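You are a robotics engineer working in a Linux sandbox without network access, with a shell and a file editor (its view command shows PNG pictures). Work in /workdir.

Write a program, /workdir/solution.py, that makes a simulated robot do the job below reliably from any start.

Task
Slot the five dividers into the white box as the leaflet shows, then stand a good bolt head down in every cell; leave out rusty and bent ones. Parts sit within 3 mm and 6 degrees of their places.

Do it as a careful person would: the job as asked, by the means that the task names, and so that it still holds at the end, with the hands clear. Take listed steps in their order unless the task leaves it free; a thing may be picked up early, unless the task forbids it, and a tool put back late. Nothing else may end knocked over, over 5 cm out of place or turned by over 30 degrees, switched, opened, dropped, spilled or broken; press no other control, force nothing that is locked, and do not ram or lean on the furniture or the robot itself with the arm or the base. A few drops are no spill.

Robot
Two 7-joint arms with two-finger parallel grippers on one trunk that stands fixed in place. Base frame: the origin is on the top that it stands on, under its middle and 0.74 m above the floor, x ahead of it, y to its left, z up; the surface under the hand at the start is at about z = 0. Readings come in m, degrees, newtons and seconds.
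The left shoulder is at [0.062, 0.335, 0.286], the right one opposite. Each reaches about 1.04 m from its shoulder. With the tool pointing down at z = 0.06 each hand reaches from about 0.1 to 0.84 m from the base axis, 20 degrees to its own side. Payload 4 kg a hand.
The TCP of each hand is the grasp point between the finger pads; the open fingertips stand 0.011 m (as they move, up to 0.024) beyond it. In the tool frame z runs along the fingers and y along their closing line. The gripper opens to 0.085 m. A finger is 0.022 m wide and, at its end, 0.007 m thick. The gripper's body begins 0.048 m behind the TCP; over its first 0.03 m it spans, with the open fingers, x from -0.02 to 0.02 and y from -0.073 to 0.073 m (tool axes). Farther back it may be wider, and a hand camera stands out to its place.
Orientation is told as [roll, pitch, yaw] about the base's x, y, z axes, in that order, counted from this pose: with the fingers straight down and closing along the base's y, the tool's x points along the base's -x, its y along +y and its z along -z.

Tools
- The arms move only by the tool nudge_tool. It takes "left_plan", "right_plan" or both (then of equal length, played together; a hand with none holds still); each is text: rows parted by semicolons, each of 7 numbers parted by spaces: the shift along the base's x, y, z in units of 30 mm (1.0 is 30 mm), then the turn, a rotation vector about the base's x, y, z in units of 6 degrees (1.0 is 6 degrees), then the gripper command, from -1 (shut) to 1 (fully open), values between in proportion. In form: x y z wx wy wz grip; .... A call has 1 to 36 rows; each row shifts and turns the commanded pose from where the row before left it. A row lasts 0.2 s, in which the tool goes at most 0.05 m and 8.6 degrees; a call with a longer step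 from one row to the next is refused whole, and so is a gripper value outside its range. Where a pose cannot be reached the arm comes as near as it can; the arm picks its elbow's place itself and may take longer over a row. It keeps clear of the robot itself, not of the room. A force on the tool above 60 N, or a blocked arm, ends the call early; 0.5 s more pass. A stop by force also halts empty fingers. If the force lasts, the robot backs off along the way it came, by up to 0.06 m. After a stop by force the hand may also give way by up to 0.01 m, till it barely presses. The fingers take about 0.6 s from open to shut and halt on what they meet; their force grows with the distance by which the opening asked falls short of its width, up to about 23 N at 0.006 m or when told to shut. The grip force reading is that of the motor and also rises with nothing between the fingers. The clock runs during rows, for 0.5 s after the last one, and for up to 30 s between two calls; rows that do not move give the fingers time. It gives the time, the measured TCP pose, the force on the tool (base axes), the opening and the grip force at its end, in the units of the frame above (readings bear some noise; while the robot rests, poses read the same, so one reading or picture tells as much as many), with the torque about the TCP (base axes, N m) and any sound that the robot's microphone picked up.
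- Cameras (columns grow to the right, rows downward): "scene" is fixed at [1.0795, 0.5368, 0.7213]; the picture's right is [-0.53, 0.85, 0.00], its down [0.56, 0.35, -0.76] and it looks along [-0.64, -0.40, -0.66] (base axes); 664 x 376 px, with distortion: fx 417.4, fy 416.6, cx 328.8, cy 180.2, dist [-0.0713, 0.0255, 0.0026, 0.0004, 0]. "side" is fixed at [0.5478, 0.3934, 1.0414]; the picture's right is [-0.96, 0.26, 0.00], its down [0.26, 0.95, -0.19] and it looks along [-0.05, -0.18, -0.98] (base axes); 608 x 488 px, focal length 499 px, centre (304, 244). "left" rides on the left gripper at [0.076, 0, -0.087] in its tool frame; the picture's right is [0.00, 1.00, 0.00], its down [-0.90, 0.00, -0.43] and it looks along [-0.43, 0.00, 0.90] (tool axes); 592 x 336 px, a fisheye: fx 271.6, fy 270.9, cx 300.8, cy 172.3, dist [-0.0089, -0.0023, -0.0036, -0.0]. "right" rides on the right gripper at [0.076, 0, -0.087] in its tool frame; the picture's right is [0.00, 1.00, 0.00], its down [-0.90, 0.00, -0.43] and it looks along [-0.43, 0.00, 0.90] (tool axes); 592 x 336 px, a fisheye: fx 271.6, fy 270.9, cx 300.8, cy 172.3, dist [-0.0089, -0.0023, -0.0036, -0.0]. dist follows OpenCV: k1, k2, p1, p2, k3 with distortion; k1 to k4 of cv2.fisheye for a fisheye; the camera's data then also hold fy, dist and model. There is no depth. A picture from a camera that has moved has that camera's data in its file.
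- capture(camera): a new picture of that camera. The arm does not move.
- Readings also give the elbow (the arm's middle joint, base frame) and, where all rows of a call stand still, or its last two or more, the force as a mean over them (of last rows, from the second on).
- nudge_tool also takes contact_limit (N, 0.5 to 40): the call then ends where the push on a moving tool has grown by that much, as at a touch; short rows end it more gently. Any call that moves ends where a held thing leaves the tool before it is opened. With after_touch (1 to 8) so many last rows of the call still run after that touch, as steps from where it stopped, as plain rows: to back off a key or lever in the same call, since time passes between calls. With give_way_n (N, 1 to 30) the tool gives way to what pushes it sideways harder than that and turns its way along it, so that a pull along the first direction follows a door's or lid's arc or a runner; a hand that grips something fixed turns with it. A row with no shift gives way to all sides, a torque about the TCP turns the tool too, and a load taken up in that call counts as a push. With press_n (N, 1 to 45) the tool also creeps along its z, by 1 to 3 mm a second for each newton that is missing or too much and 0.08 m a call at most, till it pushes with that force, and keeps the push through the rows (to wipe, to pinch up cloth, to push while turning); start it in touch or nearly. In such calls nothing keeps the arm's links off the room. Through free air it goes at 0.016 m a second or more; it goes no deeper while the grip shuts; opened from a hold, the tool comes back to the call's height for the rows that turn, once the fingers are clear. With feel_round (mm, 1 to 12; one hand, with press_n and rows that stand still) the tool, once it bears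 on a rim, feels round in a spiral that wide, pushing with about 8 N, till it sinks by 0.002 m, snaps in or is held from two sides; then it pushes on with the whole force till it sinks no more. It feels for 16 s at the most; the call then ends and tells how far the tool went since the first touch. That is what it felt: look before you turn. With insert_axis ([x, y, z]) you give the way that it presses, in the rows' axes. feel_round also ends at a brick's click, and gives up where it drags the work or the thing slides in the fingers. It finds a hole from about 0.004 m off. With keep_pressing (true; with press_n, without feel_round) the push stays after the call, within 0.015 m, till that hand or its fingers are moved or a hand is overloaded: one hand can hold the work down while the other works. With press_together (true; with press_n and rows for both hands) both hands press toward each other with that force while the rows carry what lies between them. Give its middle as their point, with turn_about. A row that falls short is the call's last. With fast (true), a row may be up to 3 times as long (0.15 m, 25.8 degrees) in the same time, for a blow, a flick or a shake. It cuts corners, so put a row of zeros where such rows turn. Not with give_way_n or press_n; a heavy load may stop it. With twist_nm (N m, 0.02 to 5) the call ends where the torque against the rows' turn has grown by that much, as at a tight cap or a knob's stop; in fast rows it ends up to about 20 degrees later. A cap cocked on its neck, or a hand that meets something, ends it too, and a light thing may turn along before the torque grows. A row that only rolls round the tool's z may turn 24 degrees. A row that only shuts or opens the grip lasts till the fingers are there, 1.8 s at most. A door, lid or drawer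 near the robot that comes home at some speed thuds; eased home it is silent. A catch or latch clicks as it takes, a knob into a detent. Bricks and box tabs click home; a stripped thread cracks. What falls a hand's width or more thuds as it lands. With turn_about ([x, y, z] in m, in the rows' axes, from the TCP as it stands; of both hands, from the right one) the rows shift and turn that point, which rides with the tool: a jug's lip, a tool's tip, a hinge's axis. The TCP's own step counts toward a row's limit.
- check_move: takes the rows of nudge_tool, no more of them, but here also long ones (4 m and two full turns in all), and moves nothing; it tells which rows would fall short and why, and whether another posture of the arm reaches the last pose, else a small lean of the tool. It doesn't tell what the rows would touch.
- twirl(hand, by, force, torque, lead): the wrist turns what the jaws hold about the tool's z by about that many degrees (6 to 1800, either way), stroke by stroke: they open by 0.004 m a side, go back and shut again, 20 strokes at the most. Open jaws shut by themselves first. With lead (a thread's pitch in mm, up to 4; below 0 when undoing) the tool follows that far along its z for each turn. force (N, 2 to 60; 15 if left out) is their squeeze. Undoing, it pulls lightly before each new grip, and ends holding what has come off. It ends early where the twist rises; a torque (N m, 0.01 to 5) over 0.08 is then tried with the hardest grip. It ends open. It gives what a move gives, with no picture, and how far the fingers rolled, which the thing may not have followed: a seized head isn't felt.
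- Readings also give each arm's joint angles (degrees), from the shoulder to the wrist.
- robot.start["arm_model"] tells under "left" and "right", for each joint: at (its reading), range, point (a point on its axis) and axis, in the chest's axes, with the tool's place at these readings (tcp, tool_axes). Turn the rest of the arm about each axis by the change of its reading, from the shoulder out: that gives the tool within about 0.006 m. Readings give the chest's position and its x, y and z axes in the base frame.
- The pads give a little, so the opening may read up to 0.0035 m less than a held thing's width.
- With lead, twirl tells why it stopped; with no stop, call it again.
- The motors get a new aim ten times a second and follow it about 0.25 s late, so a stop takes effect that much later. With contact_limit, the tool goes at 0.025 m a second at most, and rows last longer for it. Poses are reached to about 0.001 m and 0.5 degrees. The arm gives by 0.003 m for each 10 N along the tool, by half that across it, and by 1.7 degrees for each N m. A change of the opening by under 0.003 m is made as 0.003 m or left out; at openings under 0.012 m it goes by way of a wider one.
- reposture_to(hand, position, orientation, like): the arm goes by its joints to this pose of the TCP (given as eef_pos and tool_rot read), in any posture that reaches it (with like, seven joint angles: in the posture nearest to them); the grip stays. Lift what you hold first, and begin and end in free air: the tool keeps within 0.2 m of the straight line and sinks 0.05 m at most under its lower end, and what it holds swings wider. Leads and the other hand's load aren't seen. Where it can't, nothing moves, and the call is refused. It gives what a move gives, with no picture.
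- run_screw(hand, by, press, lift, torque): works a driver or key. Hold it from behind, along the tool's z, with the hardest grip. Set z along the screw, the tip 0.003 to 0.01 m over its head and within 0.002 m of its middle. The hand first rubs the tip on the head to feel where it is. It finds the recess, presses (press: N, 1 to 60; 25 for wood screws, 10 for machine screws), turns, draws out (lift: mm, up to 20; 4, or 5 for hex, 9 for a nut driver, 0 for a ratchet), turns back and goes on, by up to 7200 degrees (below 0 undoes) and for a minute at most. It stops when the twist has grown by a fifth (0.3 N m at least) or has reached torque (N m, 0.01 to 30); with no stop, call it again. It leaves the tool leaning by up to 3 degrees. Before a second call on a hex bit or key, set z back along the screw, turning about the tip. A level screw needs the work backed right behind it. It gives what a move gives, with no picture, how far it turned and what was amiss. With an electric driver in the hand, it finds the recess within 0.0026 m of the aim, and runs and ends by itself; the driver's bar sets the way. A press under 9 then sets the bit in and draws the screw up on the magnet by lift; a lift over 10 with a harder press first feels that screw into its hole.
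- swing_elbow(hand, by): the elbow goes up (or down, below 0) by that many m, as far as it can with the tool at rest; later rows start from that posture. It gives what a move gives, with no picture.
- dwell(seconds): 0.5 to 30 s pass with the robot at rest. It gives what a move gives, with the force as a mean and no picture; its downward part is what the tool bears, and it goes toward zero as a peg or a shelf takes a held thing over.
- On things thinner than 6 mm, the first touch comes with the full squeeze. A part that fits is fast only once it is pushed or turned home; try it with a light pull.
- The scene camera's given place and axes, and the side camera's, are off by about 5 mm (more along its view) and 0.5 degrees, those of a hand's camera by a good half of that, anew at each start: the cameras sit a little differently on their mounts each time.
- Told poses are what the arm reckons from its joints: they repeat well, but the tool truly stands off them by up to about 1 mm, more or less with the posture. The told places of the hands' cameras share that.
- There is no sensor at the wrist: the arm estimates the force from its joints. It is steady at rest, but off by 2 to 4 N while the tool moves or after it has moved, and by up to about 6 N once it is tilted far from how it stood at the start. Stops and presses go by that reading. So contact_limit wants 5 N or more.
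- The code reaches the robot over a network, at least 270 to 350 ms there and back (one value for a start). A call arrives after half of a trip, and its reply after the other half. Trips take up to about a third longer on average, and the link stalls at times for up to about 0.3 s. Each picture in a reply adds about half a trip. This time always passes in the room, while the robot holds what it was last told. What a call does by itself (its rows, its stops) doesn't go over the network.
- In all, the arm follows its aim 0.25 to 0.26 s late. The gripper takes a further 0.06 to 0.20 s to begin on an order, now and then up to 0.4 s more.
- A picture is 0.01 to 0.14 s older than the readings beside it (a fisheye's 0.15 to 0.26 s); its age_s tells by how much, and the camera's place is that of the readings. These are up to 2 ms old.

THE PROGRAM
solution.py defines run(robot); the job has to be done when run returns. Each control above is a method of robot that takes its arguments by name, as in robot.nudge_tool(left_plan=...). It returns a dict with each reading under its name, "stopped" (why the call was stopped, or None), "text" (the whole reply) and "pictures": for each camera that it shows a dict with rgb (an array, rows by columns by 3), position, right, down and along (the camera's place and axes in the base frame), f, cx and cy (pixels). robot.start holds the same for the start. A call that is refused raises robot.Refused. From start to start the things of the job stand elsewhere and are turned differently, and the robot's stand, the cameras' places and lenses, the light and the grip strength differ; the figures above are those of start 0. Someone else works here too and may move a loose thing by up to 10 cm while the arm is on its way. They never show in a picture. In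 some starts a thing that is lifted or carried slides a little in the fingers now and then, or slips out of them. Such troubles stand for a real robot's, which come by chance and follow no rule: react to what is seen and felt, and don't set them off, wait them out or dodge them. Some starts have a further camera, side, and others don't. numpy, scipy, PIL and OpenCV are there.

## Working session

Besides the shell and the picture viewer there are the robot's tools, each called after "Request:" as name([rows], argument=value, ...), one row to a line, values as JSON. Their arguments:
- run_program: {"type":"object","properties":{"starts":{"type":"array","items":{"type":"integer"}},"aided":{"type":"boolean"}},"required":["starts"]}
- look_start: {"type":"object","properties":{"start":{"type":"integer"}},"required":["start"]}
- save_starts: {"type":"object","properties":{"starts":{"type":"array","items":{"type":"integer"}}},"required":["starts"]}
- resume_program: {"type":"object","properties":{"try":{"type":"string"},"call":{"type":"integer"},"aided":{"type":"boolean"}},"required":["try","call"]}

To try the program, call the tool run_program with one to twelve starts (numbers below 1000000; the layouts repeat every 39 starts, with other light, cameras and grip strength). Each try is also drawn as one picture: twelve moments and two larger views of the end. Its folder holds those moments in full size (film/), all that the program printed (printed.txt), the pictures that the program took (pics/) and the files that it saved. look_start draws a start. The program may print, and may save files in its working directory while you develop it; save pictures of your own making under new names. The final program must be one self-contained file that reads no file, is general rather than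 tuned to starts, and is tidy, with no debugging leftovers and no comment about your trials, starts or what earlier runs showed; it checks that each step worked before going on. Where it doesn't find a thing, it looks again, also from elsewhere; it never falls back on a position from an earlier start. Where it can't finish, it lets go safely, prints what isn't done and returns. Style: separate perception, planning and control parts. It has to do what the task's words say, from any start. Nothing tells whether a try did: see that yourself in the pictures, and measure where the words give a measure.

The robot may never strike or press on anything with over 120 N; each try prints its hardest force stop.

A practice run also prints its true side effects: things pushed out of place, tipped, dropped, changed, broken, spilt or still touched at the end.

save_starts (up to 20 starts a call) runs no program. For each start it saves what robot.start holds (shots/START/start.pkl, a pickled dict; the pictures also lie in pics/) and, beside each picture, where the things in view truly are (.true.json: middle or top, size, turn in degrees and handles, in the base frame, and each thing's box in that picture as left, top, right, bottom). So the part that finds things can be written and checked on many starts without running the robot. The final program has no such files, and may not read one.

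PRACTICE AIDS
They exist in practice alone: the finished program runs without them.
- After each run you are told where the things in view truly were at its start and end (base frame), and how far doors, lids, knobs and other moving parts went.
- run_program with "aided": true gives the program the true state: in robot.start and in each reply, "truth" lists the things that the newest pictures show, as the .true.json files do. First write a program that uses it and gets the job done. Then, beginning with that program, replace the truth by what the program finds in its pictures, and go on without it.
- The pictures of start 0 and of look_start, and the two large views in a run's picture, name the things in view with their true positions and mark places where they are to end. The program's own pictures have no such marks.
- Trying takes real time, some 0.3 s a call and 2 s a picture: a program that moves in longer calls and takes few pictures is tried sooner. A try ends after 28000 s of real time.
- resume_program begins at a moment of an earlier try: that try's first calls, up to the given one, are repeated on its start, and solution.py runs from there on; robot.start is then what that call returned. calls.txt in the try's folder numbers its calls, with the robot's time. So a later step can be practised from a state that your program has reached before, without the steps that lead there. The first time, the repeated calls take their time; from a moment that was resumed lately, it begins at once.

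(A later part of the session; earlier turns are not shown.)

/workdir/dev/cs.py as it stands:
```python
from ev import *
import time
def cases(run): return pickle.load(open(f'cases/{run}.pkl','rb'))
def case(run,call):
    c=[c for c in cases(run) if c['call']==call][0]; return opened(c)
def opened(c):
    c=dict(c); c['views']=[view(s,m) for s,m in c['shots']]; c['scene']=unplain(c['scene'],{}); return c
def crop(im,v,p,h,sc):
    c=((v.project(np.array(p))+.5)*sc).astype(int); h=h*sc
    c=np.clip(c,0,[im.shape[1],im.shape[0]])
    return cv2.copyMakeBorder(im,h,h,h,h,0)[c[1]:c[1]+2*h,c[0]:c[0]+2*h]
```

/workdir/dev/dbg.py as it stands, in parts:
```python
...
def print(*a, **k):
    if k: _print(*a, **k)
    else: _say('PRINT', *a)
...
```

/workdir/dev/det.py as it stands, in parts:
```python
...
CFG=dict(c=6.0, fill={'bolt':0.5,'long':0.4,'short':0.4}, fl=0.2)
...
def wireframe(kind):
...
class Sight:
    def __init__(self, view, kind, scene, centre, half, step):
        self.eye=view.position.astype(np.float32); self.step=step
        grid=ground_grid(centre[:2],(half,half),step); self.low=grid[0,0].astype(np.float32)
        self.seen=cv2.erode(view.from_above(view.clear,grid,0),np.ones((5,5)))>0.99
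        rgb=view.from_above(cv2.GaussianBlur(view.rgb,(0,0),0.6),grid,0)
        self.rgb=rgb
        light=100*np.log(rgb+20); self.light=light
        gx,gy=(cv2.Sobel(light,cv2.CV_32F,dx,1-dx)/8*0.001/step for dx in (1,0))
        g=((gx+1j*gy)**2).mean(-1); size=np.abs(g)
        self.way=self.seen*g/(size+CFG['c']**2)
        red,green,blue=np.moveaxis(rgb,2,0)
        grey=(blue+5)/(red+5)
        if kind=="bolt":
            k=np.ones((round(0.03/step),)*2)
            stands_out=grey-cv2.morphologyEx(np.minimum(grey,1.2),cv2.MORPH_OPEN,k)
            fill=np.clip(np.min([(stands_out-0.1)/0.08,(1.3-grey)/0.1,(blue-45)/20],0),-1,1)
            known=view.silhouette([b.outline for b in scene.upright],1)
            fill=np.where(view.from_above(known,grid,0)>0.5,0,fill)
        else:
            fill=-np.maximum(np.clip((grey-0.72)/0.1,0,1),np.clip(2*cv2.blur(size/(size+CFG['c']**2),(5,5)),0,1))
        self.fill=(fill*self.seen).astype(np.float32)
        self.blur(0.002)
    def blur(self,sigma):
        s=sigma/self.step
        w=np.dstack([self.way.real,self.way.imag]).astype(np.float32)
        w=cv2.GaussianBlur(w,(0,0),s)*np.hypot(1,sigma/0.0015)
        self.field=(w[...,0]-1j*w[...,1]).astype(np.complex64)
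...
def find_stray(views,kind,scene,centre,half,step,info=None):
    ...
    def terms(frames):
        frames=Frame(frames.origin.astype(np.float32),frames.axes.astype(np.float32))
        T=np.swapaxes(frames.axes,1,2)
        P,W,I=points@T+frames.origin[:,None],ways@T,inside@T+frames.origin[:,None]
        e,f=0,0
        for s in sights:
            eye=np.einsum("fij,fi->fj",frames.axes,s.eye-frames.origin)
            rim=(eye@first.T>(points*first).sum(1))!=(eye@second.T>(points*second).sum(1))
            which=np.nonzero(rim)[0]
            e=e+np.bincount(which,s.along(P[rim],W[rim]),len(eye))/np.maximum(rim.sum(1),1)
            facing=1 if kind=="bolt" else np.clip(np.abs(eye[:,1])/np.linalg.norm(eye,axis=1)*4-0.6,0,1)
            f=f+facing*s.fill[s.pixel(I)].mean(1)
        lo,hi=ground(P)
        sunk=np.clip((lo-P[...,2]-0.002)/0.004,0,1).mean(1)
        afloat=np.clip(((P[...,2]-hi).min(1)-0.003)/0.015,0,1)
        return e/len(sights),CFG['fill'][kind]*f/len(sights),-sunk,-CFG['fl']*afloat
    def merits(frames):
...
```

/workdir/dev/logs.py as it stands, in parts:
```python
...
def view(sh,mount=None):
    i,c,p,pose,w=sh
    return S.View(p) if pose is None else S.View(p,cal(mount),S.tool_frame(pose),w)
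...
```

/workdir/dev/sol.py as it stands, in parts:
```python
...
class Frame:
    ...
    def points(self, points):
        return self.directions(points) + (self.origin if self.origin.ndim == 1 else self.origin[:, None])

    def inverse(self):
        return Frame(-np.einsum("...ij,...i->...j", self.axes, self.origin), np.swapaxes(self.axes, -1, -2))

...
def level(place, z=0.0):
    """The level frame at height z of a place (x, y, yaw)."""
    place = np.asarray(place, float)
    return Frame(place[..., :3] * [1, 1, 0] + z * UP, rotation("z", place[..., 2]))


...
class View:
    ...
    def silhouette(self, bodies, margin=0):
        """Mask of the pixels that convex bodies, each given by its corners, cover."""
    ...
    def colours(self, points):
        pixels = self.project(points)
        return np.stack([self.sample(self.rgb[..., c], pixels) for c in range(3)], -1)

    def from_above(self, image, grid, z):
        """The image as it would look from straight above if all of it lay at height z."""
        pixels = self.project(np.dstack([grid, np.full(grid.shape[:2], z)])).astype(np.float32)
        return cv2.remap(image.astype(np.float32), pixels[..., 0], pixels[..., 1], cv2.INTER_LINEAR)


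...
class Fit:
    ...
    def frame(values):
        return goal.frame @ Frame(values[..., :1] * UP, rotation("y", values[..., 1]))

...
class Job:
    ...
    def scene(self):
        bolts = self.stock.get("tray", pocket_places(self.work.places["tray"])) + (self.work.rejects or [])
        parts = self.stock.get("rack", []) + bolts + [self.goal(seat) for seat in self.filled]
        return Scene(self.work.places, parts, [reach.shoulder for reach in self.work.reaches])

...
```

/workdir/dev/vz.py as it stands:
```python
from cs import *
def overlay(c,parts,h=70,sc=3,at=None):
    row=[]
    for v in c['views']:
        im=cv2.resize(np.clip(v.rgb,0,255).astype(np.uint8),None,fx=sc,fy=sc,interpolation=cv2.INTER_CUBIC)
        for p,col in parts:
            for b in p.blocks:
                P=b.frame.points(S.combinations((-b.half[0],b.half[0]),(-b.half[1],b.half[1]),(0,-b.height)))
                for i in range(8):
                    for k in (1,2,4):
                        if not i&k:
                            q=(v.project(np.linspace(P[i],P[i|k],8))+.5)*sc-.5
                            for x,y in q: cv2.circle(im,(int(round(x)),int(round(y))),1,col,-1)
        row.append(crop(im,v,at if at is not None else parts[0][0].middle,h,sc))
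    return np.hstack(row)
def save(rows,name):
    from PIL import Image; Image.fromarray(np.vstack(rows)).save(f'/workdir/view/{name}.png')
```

View /workdir/view/a.png

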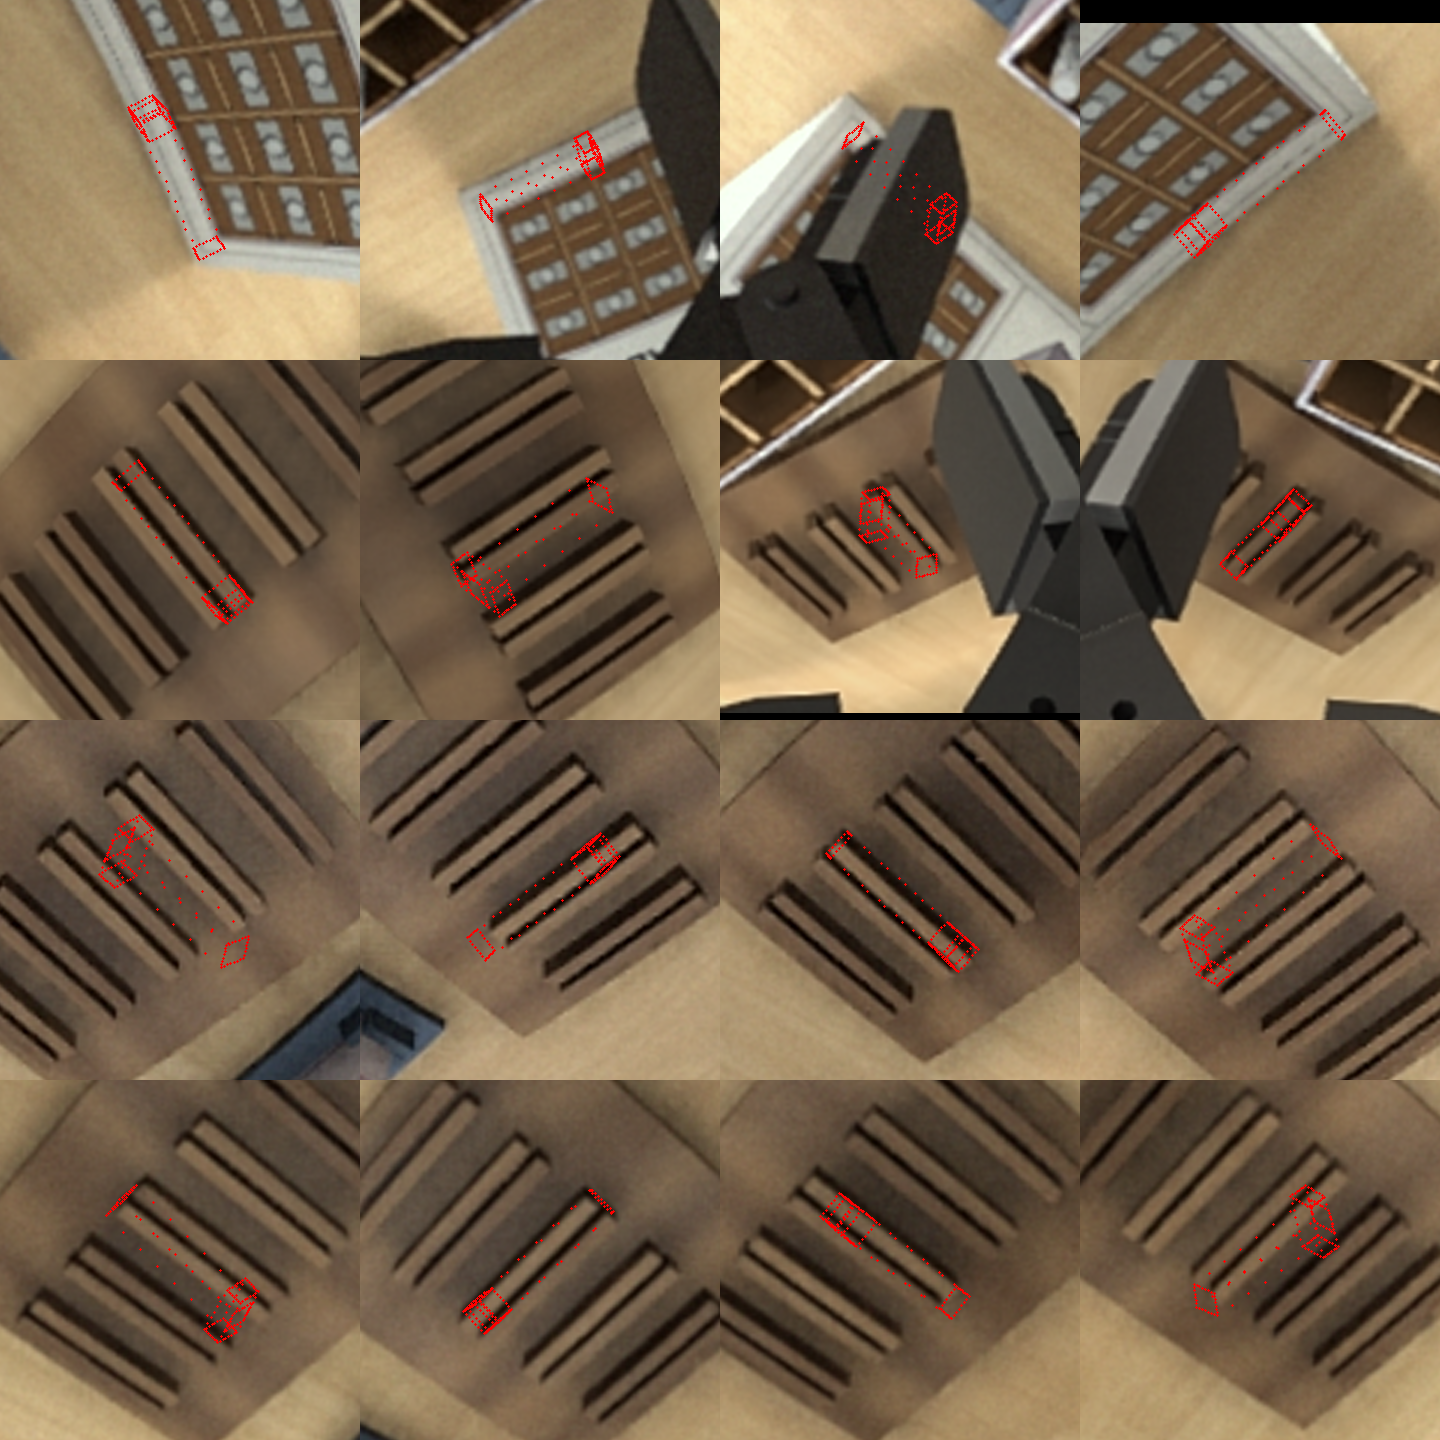

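```bash
cd /workdir/dev; cat > t44.py <<'E'
from vz import *
import det,t42
rows=[]
for run,call in [('011_start24',494),('011_start24',763),('011_start28',412),('011_start28',445),('011_start24',646),('011_start28',480)]:
    c=opened(min(cases(run),key=lambda c:abs(c['call']-call))); p,m,info=t42.one(c)
    ins=p.frame.points(det.wireframe('bolt')[1]-0.034*S.UP)
    for v in c['views']:
        col=v.colours(ins); print('   ',np.median(col,0),np.percentile((col[:,2]+5)/(col[:,0]+5),[10,50,90])*100)
    rows.append(overlay(c,[(p,(255,0,0))],h=45,sc=3))
save(rows[:4],'a')
E
python3 t44.py
```

```text
start24 494 bolt 0.2 2.7s m 0.68 [0.25, 0.43, -0.0, -0.0] at [388.0, 170.0, 5.0] tilt 92 | err 1.7 tilt 90
    [127.8 128.7 127.5] [ 97.2  98.3 100.1]
    [134.1 126.2 115.4] [81.8 91.7 99. ]
    [131.9 132.1 129. ] [91.4 94.7 99. ]
    [192.6 194.6 189.6] [94.3 98.4 99.9]
start24 763 bolt 0.09 2.6s m 0.83 [0.33, 0.5, -0.0, -0.0] at [387.0, 171.0, 5.0] tilt 92 | err 1.0 tilt 90
    [126.8 128.9 127.6] [ 94.9  99.  100.6]
    [130.  127.6 120.6] [92.3 95.1 98.6]
    [160.3 162.7 160.8] [ 93.3  97.9 100.7]
    [175.1 175.8 171.9] [ 96.9  98.2 101. ]
start28 412 bolt 0.09 2.7s m 1.13 [0.63, 0.5, -0.0, -0.0] at [264.0, 271.0, 31.0] tilt 90 | err 1.3 tilt 90
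    [120.7 117.  113.4] [ 93.   99.9 102.1]
    [117.5 112.9 110.4] [ 91.3 100.7 101.6]
    [133.  128.1 127. ] [ 90.4 100.3 101.9]
    [125.5 128.  127.1] [ 88.3 101.2 102.4]
start28 445 bolt 0.2 2.8s m 1.02 [0.52, 0.5, -0.01, -0.0] at [269.0, 253.0, 31.0] tilt 82 | err 1.0 tilt 83
    [126.9 128.  127.1] [ 92.6 101.  102.8]
    [128.5 124.9 121.4] [ 87.1  98.5 100.7]
    [129.4 133.  129.9] [ 97.9 101.2 103.3]
    [139.4 146.8 143.2] [101.2 103.1 104. ]
start24 646 bolt 0.2 2.8s m 0.83 [0.44, 0.39, -0.0, -0.0] at [474.0, -216.0, 34.0] tilt 92 | none
    [93.4 79.3 63.7] [67.  70.8 71.9]
    [139.5 116.5  93.7] [66.6 67.3 68.9]
    [114.8  93.   71.3] [62.7 64.4 66. ]
    [95.4 80.  64.1] [63.9 67.  69.3]
start28 480 bolt 0.2 3.1s m 0.71 [0.43, 0.38, -0.1, -0.0] at [580.0, -134.0, 29.0] tilt 99 | none
    [113.7  92.4  73.4] [63.3 65.5 68.8]
    [125.4 105.9  82.5] [65.5 67.9 69.1]
    [110.6  91.3  69.6] [62.4 63.9 66.3]
    [120.8 100.6  75.2] [61.6 62.  64.5]
```

View /workdir/view/a.png

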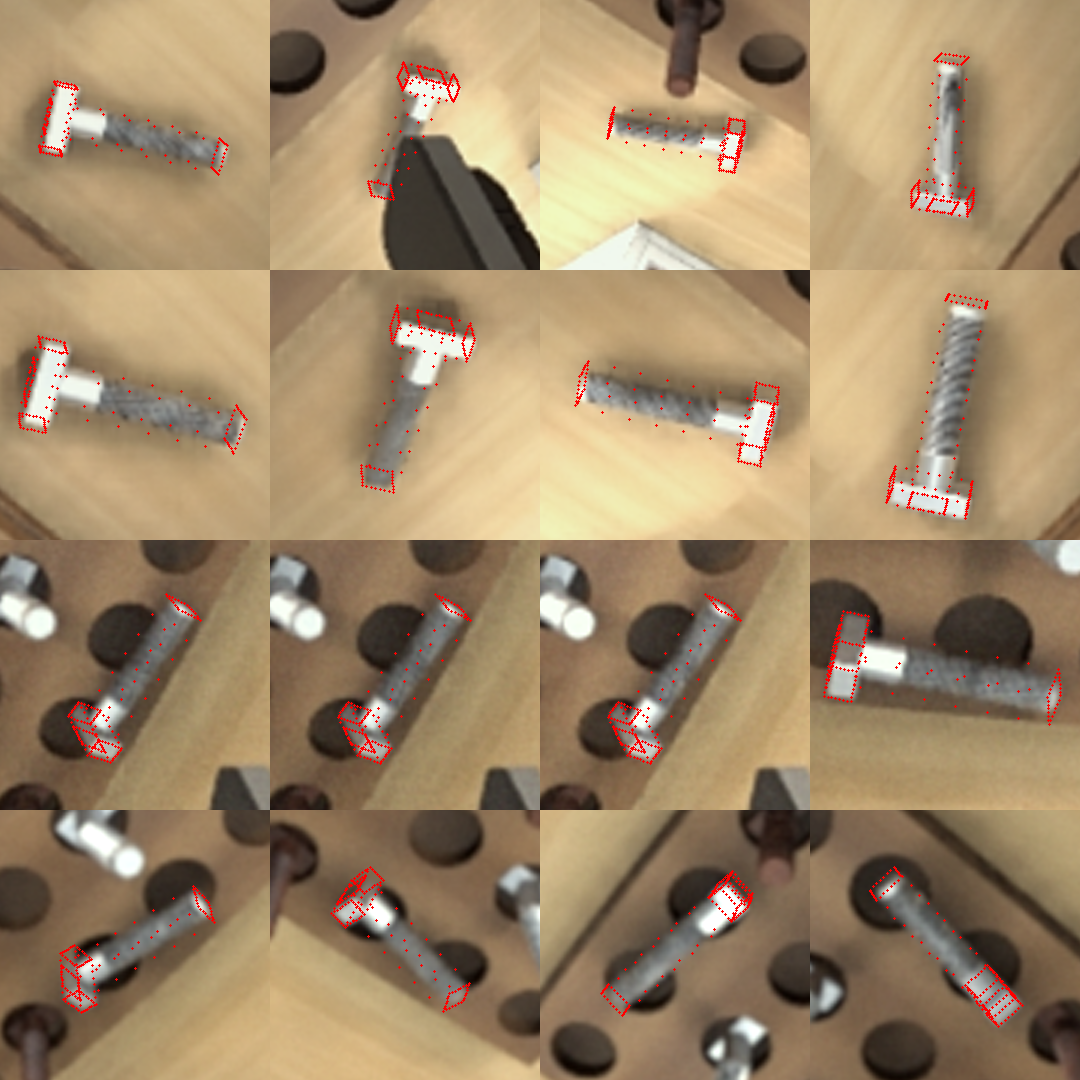

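```bash
cd /workdir/dev; cat > t45.py <<'E'
from vz import *
import det,t42
rows=[]
for run,call in [('011_start23',115),('011_start26',41),('011_start27',177),('011_start22',90)]:
    c=opened(min(cases(run),key=lambda c:abs(c['call']-call))); p,m,info=t42.one(c)
    rows.append(overlay(c,[(p,(255,0,0))],h=90,sc=2,at=np.array(c['truth'][0]['centre'])))
save(rows,'a')
E
python3 t45.py
```

```text
start23 115 short 0.2 2.6s m 0.47 [0.62, -0.14, -0.0, -0.0] at [595.0, 166.0, 84.0] tilt 5 | err 110.7 tilt 0
start26 41 long 0.2 3.0s m 0.39 [0.39, -0.0, -0.0, -0.0] at [744.0, 105.0, 83.0] tilt 4 | err 102.0 tilt 9
start27 177 short 0.2 2.4s m 0.46 [0.55, -0.09, -0.0, -0.0] at [600.0, 166.0, 89.0] tilt 15 | err 97.3 tilt 0
start22 90 short 0.2 2.6s m 0.46 [0.53, -0.07, -0.0, -0.0] at [530.0, -106.0, 48.0] tilt 2 | err 2.3 tilt 0
```

View /workdir/view/a.png

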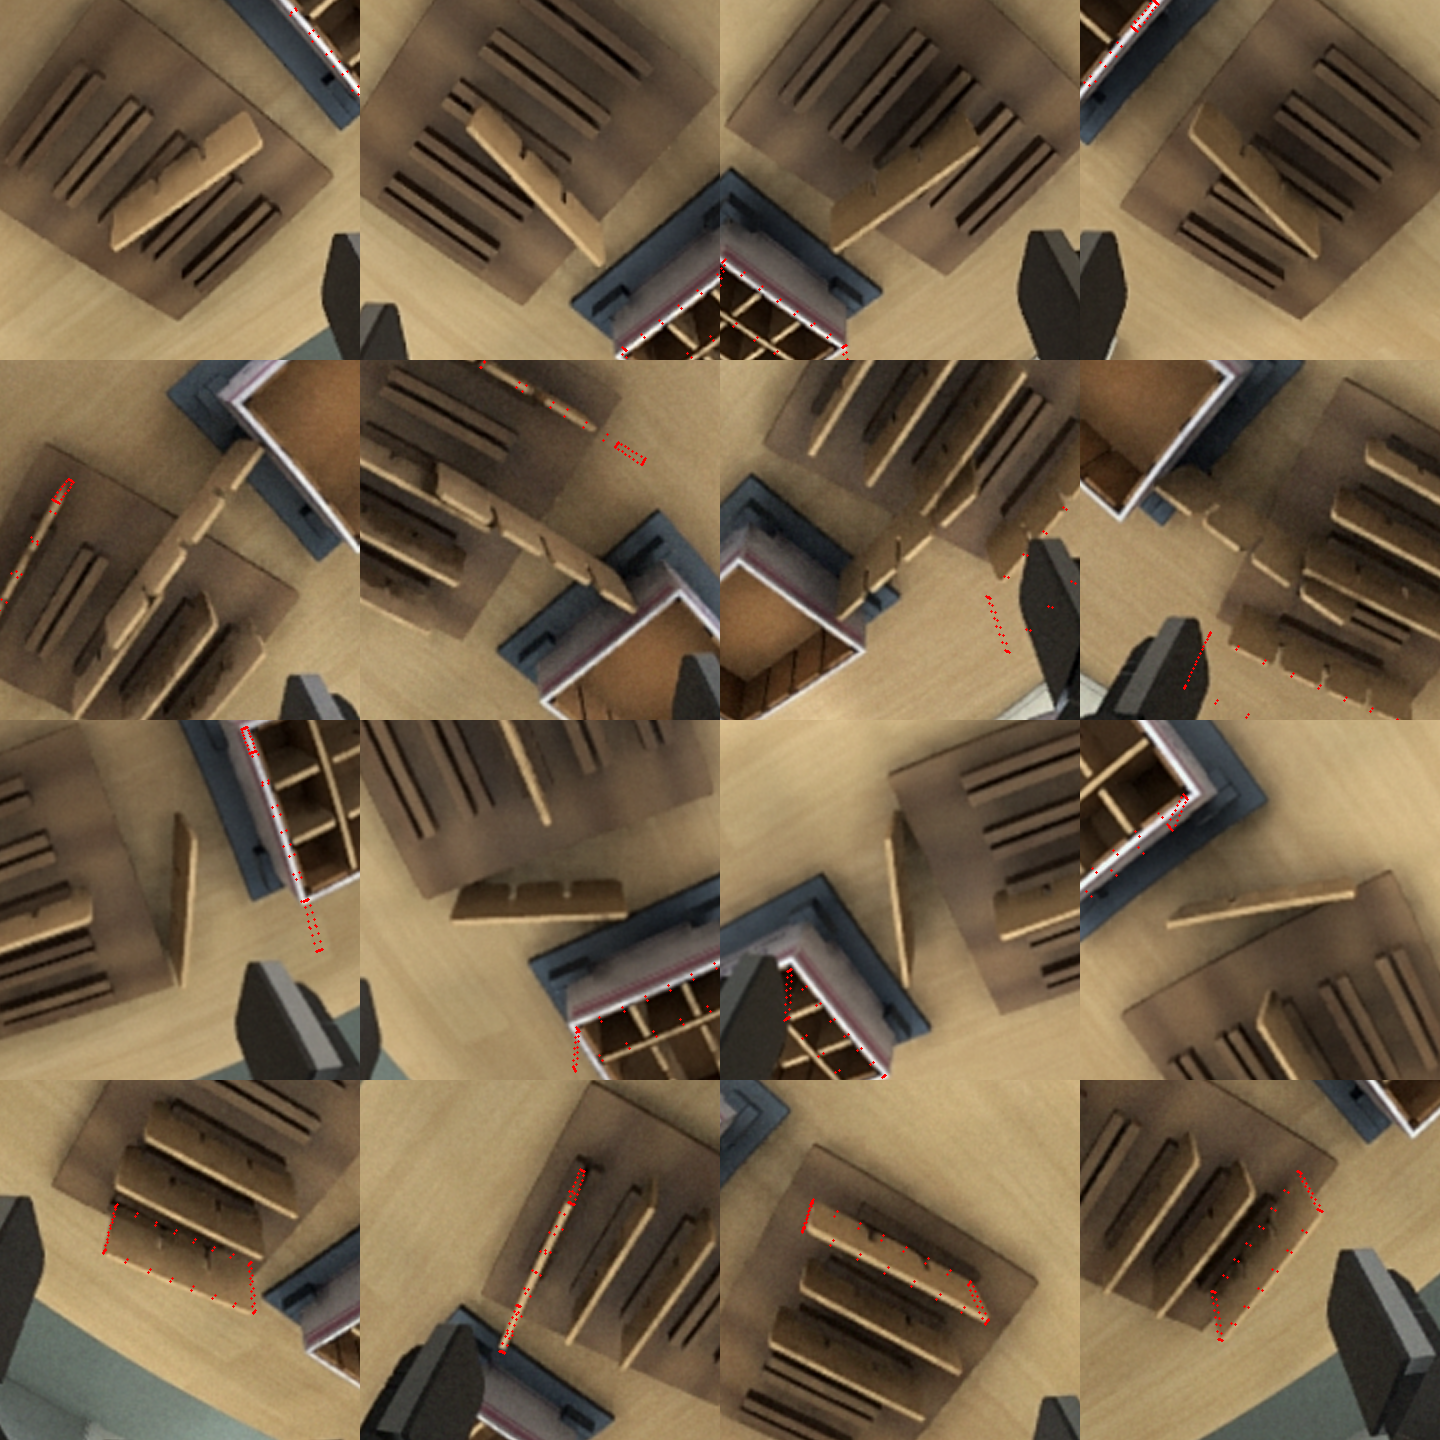

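```bash
cd /workdir/dev; python3 - <<'E'
s=open('det.py').read()
a=s.index("        light=100*np.log(rgb+20)"); b=s.index("        self.blur(0.002)")
s=s[:a]+'''        light=100*np.log(rgb+20); self.light=light
        red,green,blue=np.moveaxis(rgb,2,0)
        grey=(blue+5)/(red+5)
        steel=np.clip(np.min([(grey-0.78)/0.15,(1.3-grey)/0.15,(blue-45)/20],0),-1,1)
        known=view.silhouette([replace(b,height=b.height if kind=="bolt" else 0).outline for b in scene.upright],CFG['mask'])
        known=view.from_above(known,grid,0)>0.3
        image=CFG['st']*steel[...,None] if kind=="bolt" else light
        gx,gy=(cv2.Sobel(image,cv2.CV_32F,dx,1-dx).reshape(image.shape)/8*0.001/step for dx in (1,0))
        g=((gx+1j*gy)**2).mean(-1)*~known; size=np.abs(g)
        self.way=self.seen*g/(size+CFG['c']**2)
        if kind=="bolt":
            fill=np.where(known,np.minimum(steel,0),steel)
        else:
            fill=-np.maximum(np.clip((grey-0.72)/0.1,0,1),np.clip(2*cv2.blur(size/(size+CFG['c']**2),(5,5)),0,1))
        self.fill=(fill*self.seen).astype(np.float32)
'''+s[b:]
s=s.replace("fl=0.2)","fl=0.3,mask=3,st=40)")
s=s.replace("        return e/len(sights),CFG['fill'][kind]*f/len(sights),-sunk,-CFG['fl']*afloat","        aside=np.abs(level(scene.places['box']).inverse().points(frames.origin)[:,1])>0.15\n        return e/len(sights),CFG['fill'][kind]*f/len(sights),-sunk,-CFG['fl']*afloat-aside")
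open('det.py','w').write(s)
E
(python3 t42.py bolt > o1.txt &  python3 t42.py div > o2.txt; wait); cat o1.txt o2.txt
```

```text
start24 235 bolt 0.2 5.2s m 0.20 [-0.01, 0.21, -0.0, -0.0] at [595.0, -58.0, 25.0] tilt 89 | none
start24 372 bolt 0.2 4.7s m 0.16 [0.11, 0.05, -0.0, -0.0] at [591.0, 21.0, 25.0] tilt 93 | none
start24 494 bolt 0.2 4.9s m 0.92 [0.5, 0.42, -0.0, -0.0] at [388.0, 170.0, 8.0] tilt 93 | err 2.3 tilt 90
start24 554 bolt 0.2 5.4s m 1.01 [0.53, 0.48, -0.0, -0.0] at [388.0, 170.0, 8.0] tilt 93 | err 2.6 tilt 90
start24 584 bolt 0.2 4.5s m 0.97 [0.52, 0.45, -0.0, -0.0] at [387.0, 170.0, 7.0] tilt 95 | err 1.7 tilt 90
start24 646 bolt 0.2 3.2s m 0.29 [0.16, 0.13, -0.0, -0.0] at [466.0, -109.0, 40.0] tilt 151 | none
start24 673 bolt 0.2 5.2s m 1.01 [0.55, 0.46, -0.0, -0.0] at [388.0, 170.0, 7.0] tilt 96 | err 1.8 tilt 90
start24 755 bolt 0.2 5.8s m 1.01 [0.54, 0.48, -0.0, -0.0] at [387.0, 170.0, 7.0] tilt 96 | err 1.6 tilt 90
start24 763 bolt 0.09 4.8s m 1.11 [0.61, 0.5, -0.0, -0.0] at [387.0, 171.0, 7.0] tilt 91 | err 1.0 tilt 90
start28 228 bolt 0.2 3.2s m 0.21 [-0.02, 0.24, -0.0, -0.0] at [366.0, 106.0, 31.0] tilt 81 | none
start28 283 bolt 0.2 5.0s m 0.32 [0.18, 0.14, -0.0, -0.0] at [269.0, 240.0, 55.0] tilt 51 | err 238.6 tilt 0
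start28 404 bolt 0.2 4.5s m 1.08 [0.62, 0.46, -0.0, -0.0] at [263.0, 272.0, 31.0] tilt 91 | err 0.7 tilt 90
start28 412 bolt 0.09 5.2s m 1.26 [0.77, 0.49, -0.0, -0.0] at [264.0, 272.0, 30.0] tilt 91 | err 0.5 tilt 90
start28 445 bolt 0.2 4.9s m 1.12 [0.63, 0.49, -0.0, -0.0] at [269.0, 254.0, 31.0] tilt 85 | err 1.0 tilt 83
start28 461 bolt 0.2 3.9s m 0.55 [0.25, 0.31, -0.0, -0.0] at [271.0, 247.0, 36.0] tilt 74 | none
start28 480 bolt 0.2 4.7s m 0.32 [0.16, 0.16, -0.0, -0.0] at [455.0, -57.0, 18.0] tilt 97 | none
start28 505 bolt 0.2 4.6s m 1.08 [0.6, 0.48, -0.01, -0.0] at [269.0, 254.0, 30.0] tilt 85 | err 0.8 tilt 83
start28 551 bolt 0.2 4.9s m 1.10 [0.62, 0.48, -0.0, -0.0] at [269.0, 253.0, 31.0] tilt 85 | err 0.9 tilt 83
start22 90 short 0.2 5.2s m 0.45 [0.48, -0.03, -0.0, -0.0] at [472.0, -31.0, 27.0] tilt 38 | err 98.6 tilt 0
start22 98 short 0.2 5.1s m 0.40 [0.42, -0.02, -0.0, -0.0] at [436.0, -39.0, 34.0] tilt 140 | err 118.0 tilt 0
start22 108 short 0.2 5.1s m 0.26 [0.28, -0.02, -0.0, -0.0] at [451.0, 182.0, 26.0] tilt 145 | none
start22 179 short 0.2 4.8s m 0.50 [0.5, -0.01, -0.0, -0.0] at [564.0, -95.0, 12.0] tilt 113 | err 1.8 tilt 109
start22 187 short 0.09 5.8s m 0.60 [0.61, -0.02, -0.0, -0.0] at [564.0, -95.0, 11.0] tilt 112 | err 0.9 tilt 109
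start23 115 short 0.2 5.3s m 0.43 [0.54, -0.12, -0.0, -0.0] at [698.0, 178.0, 49.0] tilt 0 | err 0.8 tilt 0
start23 123 short 0.2 3.9s m 0.44 [0.47, -0.03, -0.0, -0.0] at [632.0, 160.0, 29.0] tilt 36 | err 72.0 tilt 0
start23 132 short 0.2 5.0s m 0.28 [0.3, -0.02, -0.0, -0.0] at [243.0, 255.0, 42.0] tilt 9 | none
start25 80 short 0.2 5.5s m 0.58 [0.62, -0.02, -0.02, -0.0] at [533.0, -186.0, 37.0] tilt 58 | err 2.4 tilt 52
start25 88 short 0.09 5.3s m 0.72 [0.77, -0.02, -0.03, -0.0] at [532.0, -187.0, 38.0] tilt 55 | err 1.7 tilt 52
start25 172 short 0.2 5.0s m 0.49 [0.54, -0.01, -0.04, -0.0] at [533.0, -186.0, 39.0] tilt 47 | err 2.0 tilt 52
start26 41 long 0.2 6.7s m 0.34 [0.46, -0.11, -0.0, -0.0] at [665.0, 156.0, 43.0] tilt 9 | err 0.9 tilt 9
start26 49 long 0.2 6.7s m 0.33 [0.41, -0.08, -0.0, -0.0] at [401.0, 165.0, 26.0] tilt 173 | err 264.5 tilt 9
start26 58 long 0.2 6.5s m 0.24 [0.28, -0.04, -0.0, -0.0] at [417.0, 165.0, 24.0] tilt 135 | none
start27 103 short 0.2 5.3s m 0.69 [0.69, -0.01, -0.0, -0.0] at [668.0, 233.0, 11.0] tilt 88 | err 1.1 tilt 89
start27 111 short 0.09 4.3s m 0.74 [0.76, -0.01, -0.0, -0.0] at [668.0, 233.0, 11.0] tilt 87 | err 0.6 tilt 89
start27 177 short 0.2 2.6s m 0.44 [0.48, -0.05, -0.0, -0.0] at [659.0, 210.0, 22.0] tilt 3 | err 2.2 tilt 0
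start27 186 short 0.2 2.7s m 0.48 [0.54, -0.06, -0.0, -0.0] at [399.0, 179.0, 50.0] tilt 4 | err 262.3 tilt 0
start29 112 short 0.2 2.8s m 0.86 [0.86, -0.0, -0.0, -0.0] at [744.0, 143.0, 27.0] tilt 90 | err 1.6 tilt 90
start29 120 short 0.09 2.5s m 0.91 [0.92, -0.0, -0.0, -0.0] at [744.0, 143.0, 27.0] tilt 90 | err 1.1 tilt 90
start29 182 short 0.2 2.5s m 0.25 [0.31, -0.06, -0.0, -0.0] at [750.0, 116.0, 46.0] tilt 39 | none
start29 191 short 0.2 2.7s m 0.40 [0.47, -0.08, -0.0, -0.0] at [399.0, 151.0, 26.0] tilt 178 | err 134.6 tilt 90
```

```bash
cd /workdir/dev; cat > t45.py <<'E'
from vz import *
import det,t42,sys
rows=[]
for a in sys.argv[1:]:
    run,call=a.split('/'); run='011_start'+run if '_' not in run else run; call=int(call)
    c=opened(min(cases(run),key=lambda c:abs(c['call']-call))); p,m,info=t42.one(c)
    rows.append(overlay(c,[(p,(255,0,0))],h=80,sc=2))
save(rows,'a')
E
python3 t45.py 22/90 27/186 29/191 26/49
```

```text
start22 90 short 0.2 2.6s m 0.45 [0.48, -0.03, -0.0, -0.0] at [472.0, -31.0, 27.0] tilt 38 | err 98.6 tilt 0
start27 186 short 0.2 2.7s m 0.48 [0.54, -0.06, -0.0, -0.0] at [399.0, 179.0, 50.0] tilt 4 | err 262.3 tilt 0
start29 191 short 0.2 2.5s m 0.40 [0.47, -0.08, -0.0, -0.0] at [399.0, 151.0, 26.0] tilt 178 | err 134.6 tilt 90
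start26 49 long 0.2 3.0s m 0.33 [0.41, -0.08, -0.0, -0.0] at [401.0, 165.0, 26.0] tilt 173 | err 264.5 tilt 9
```

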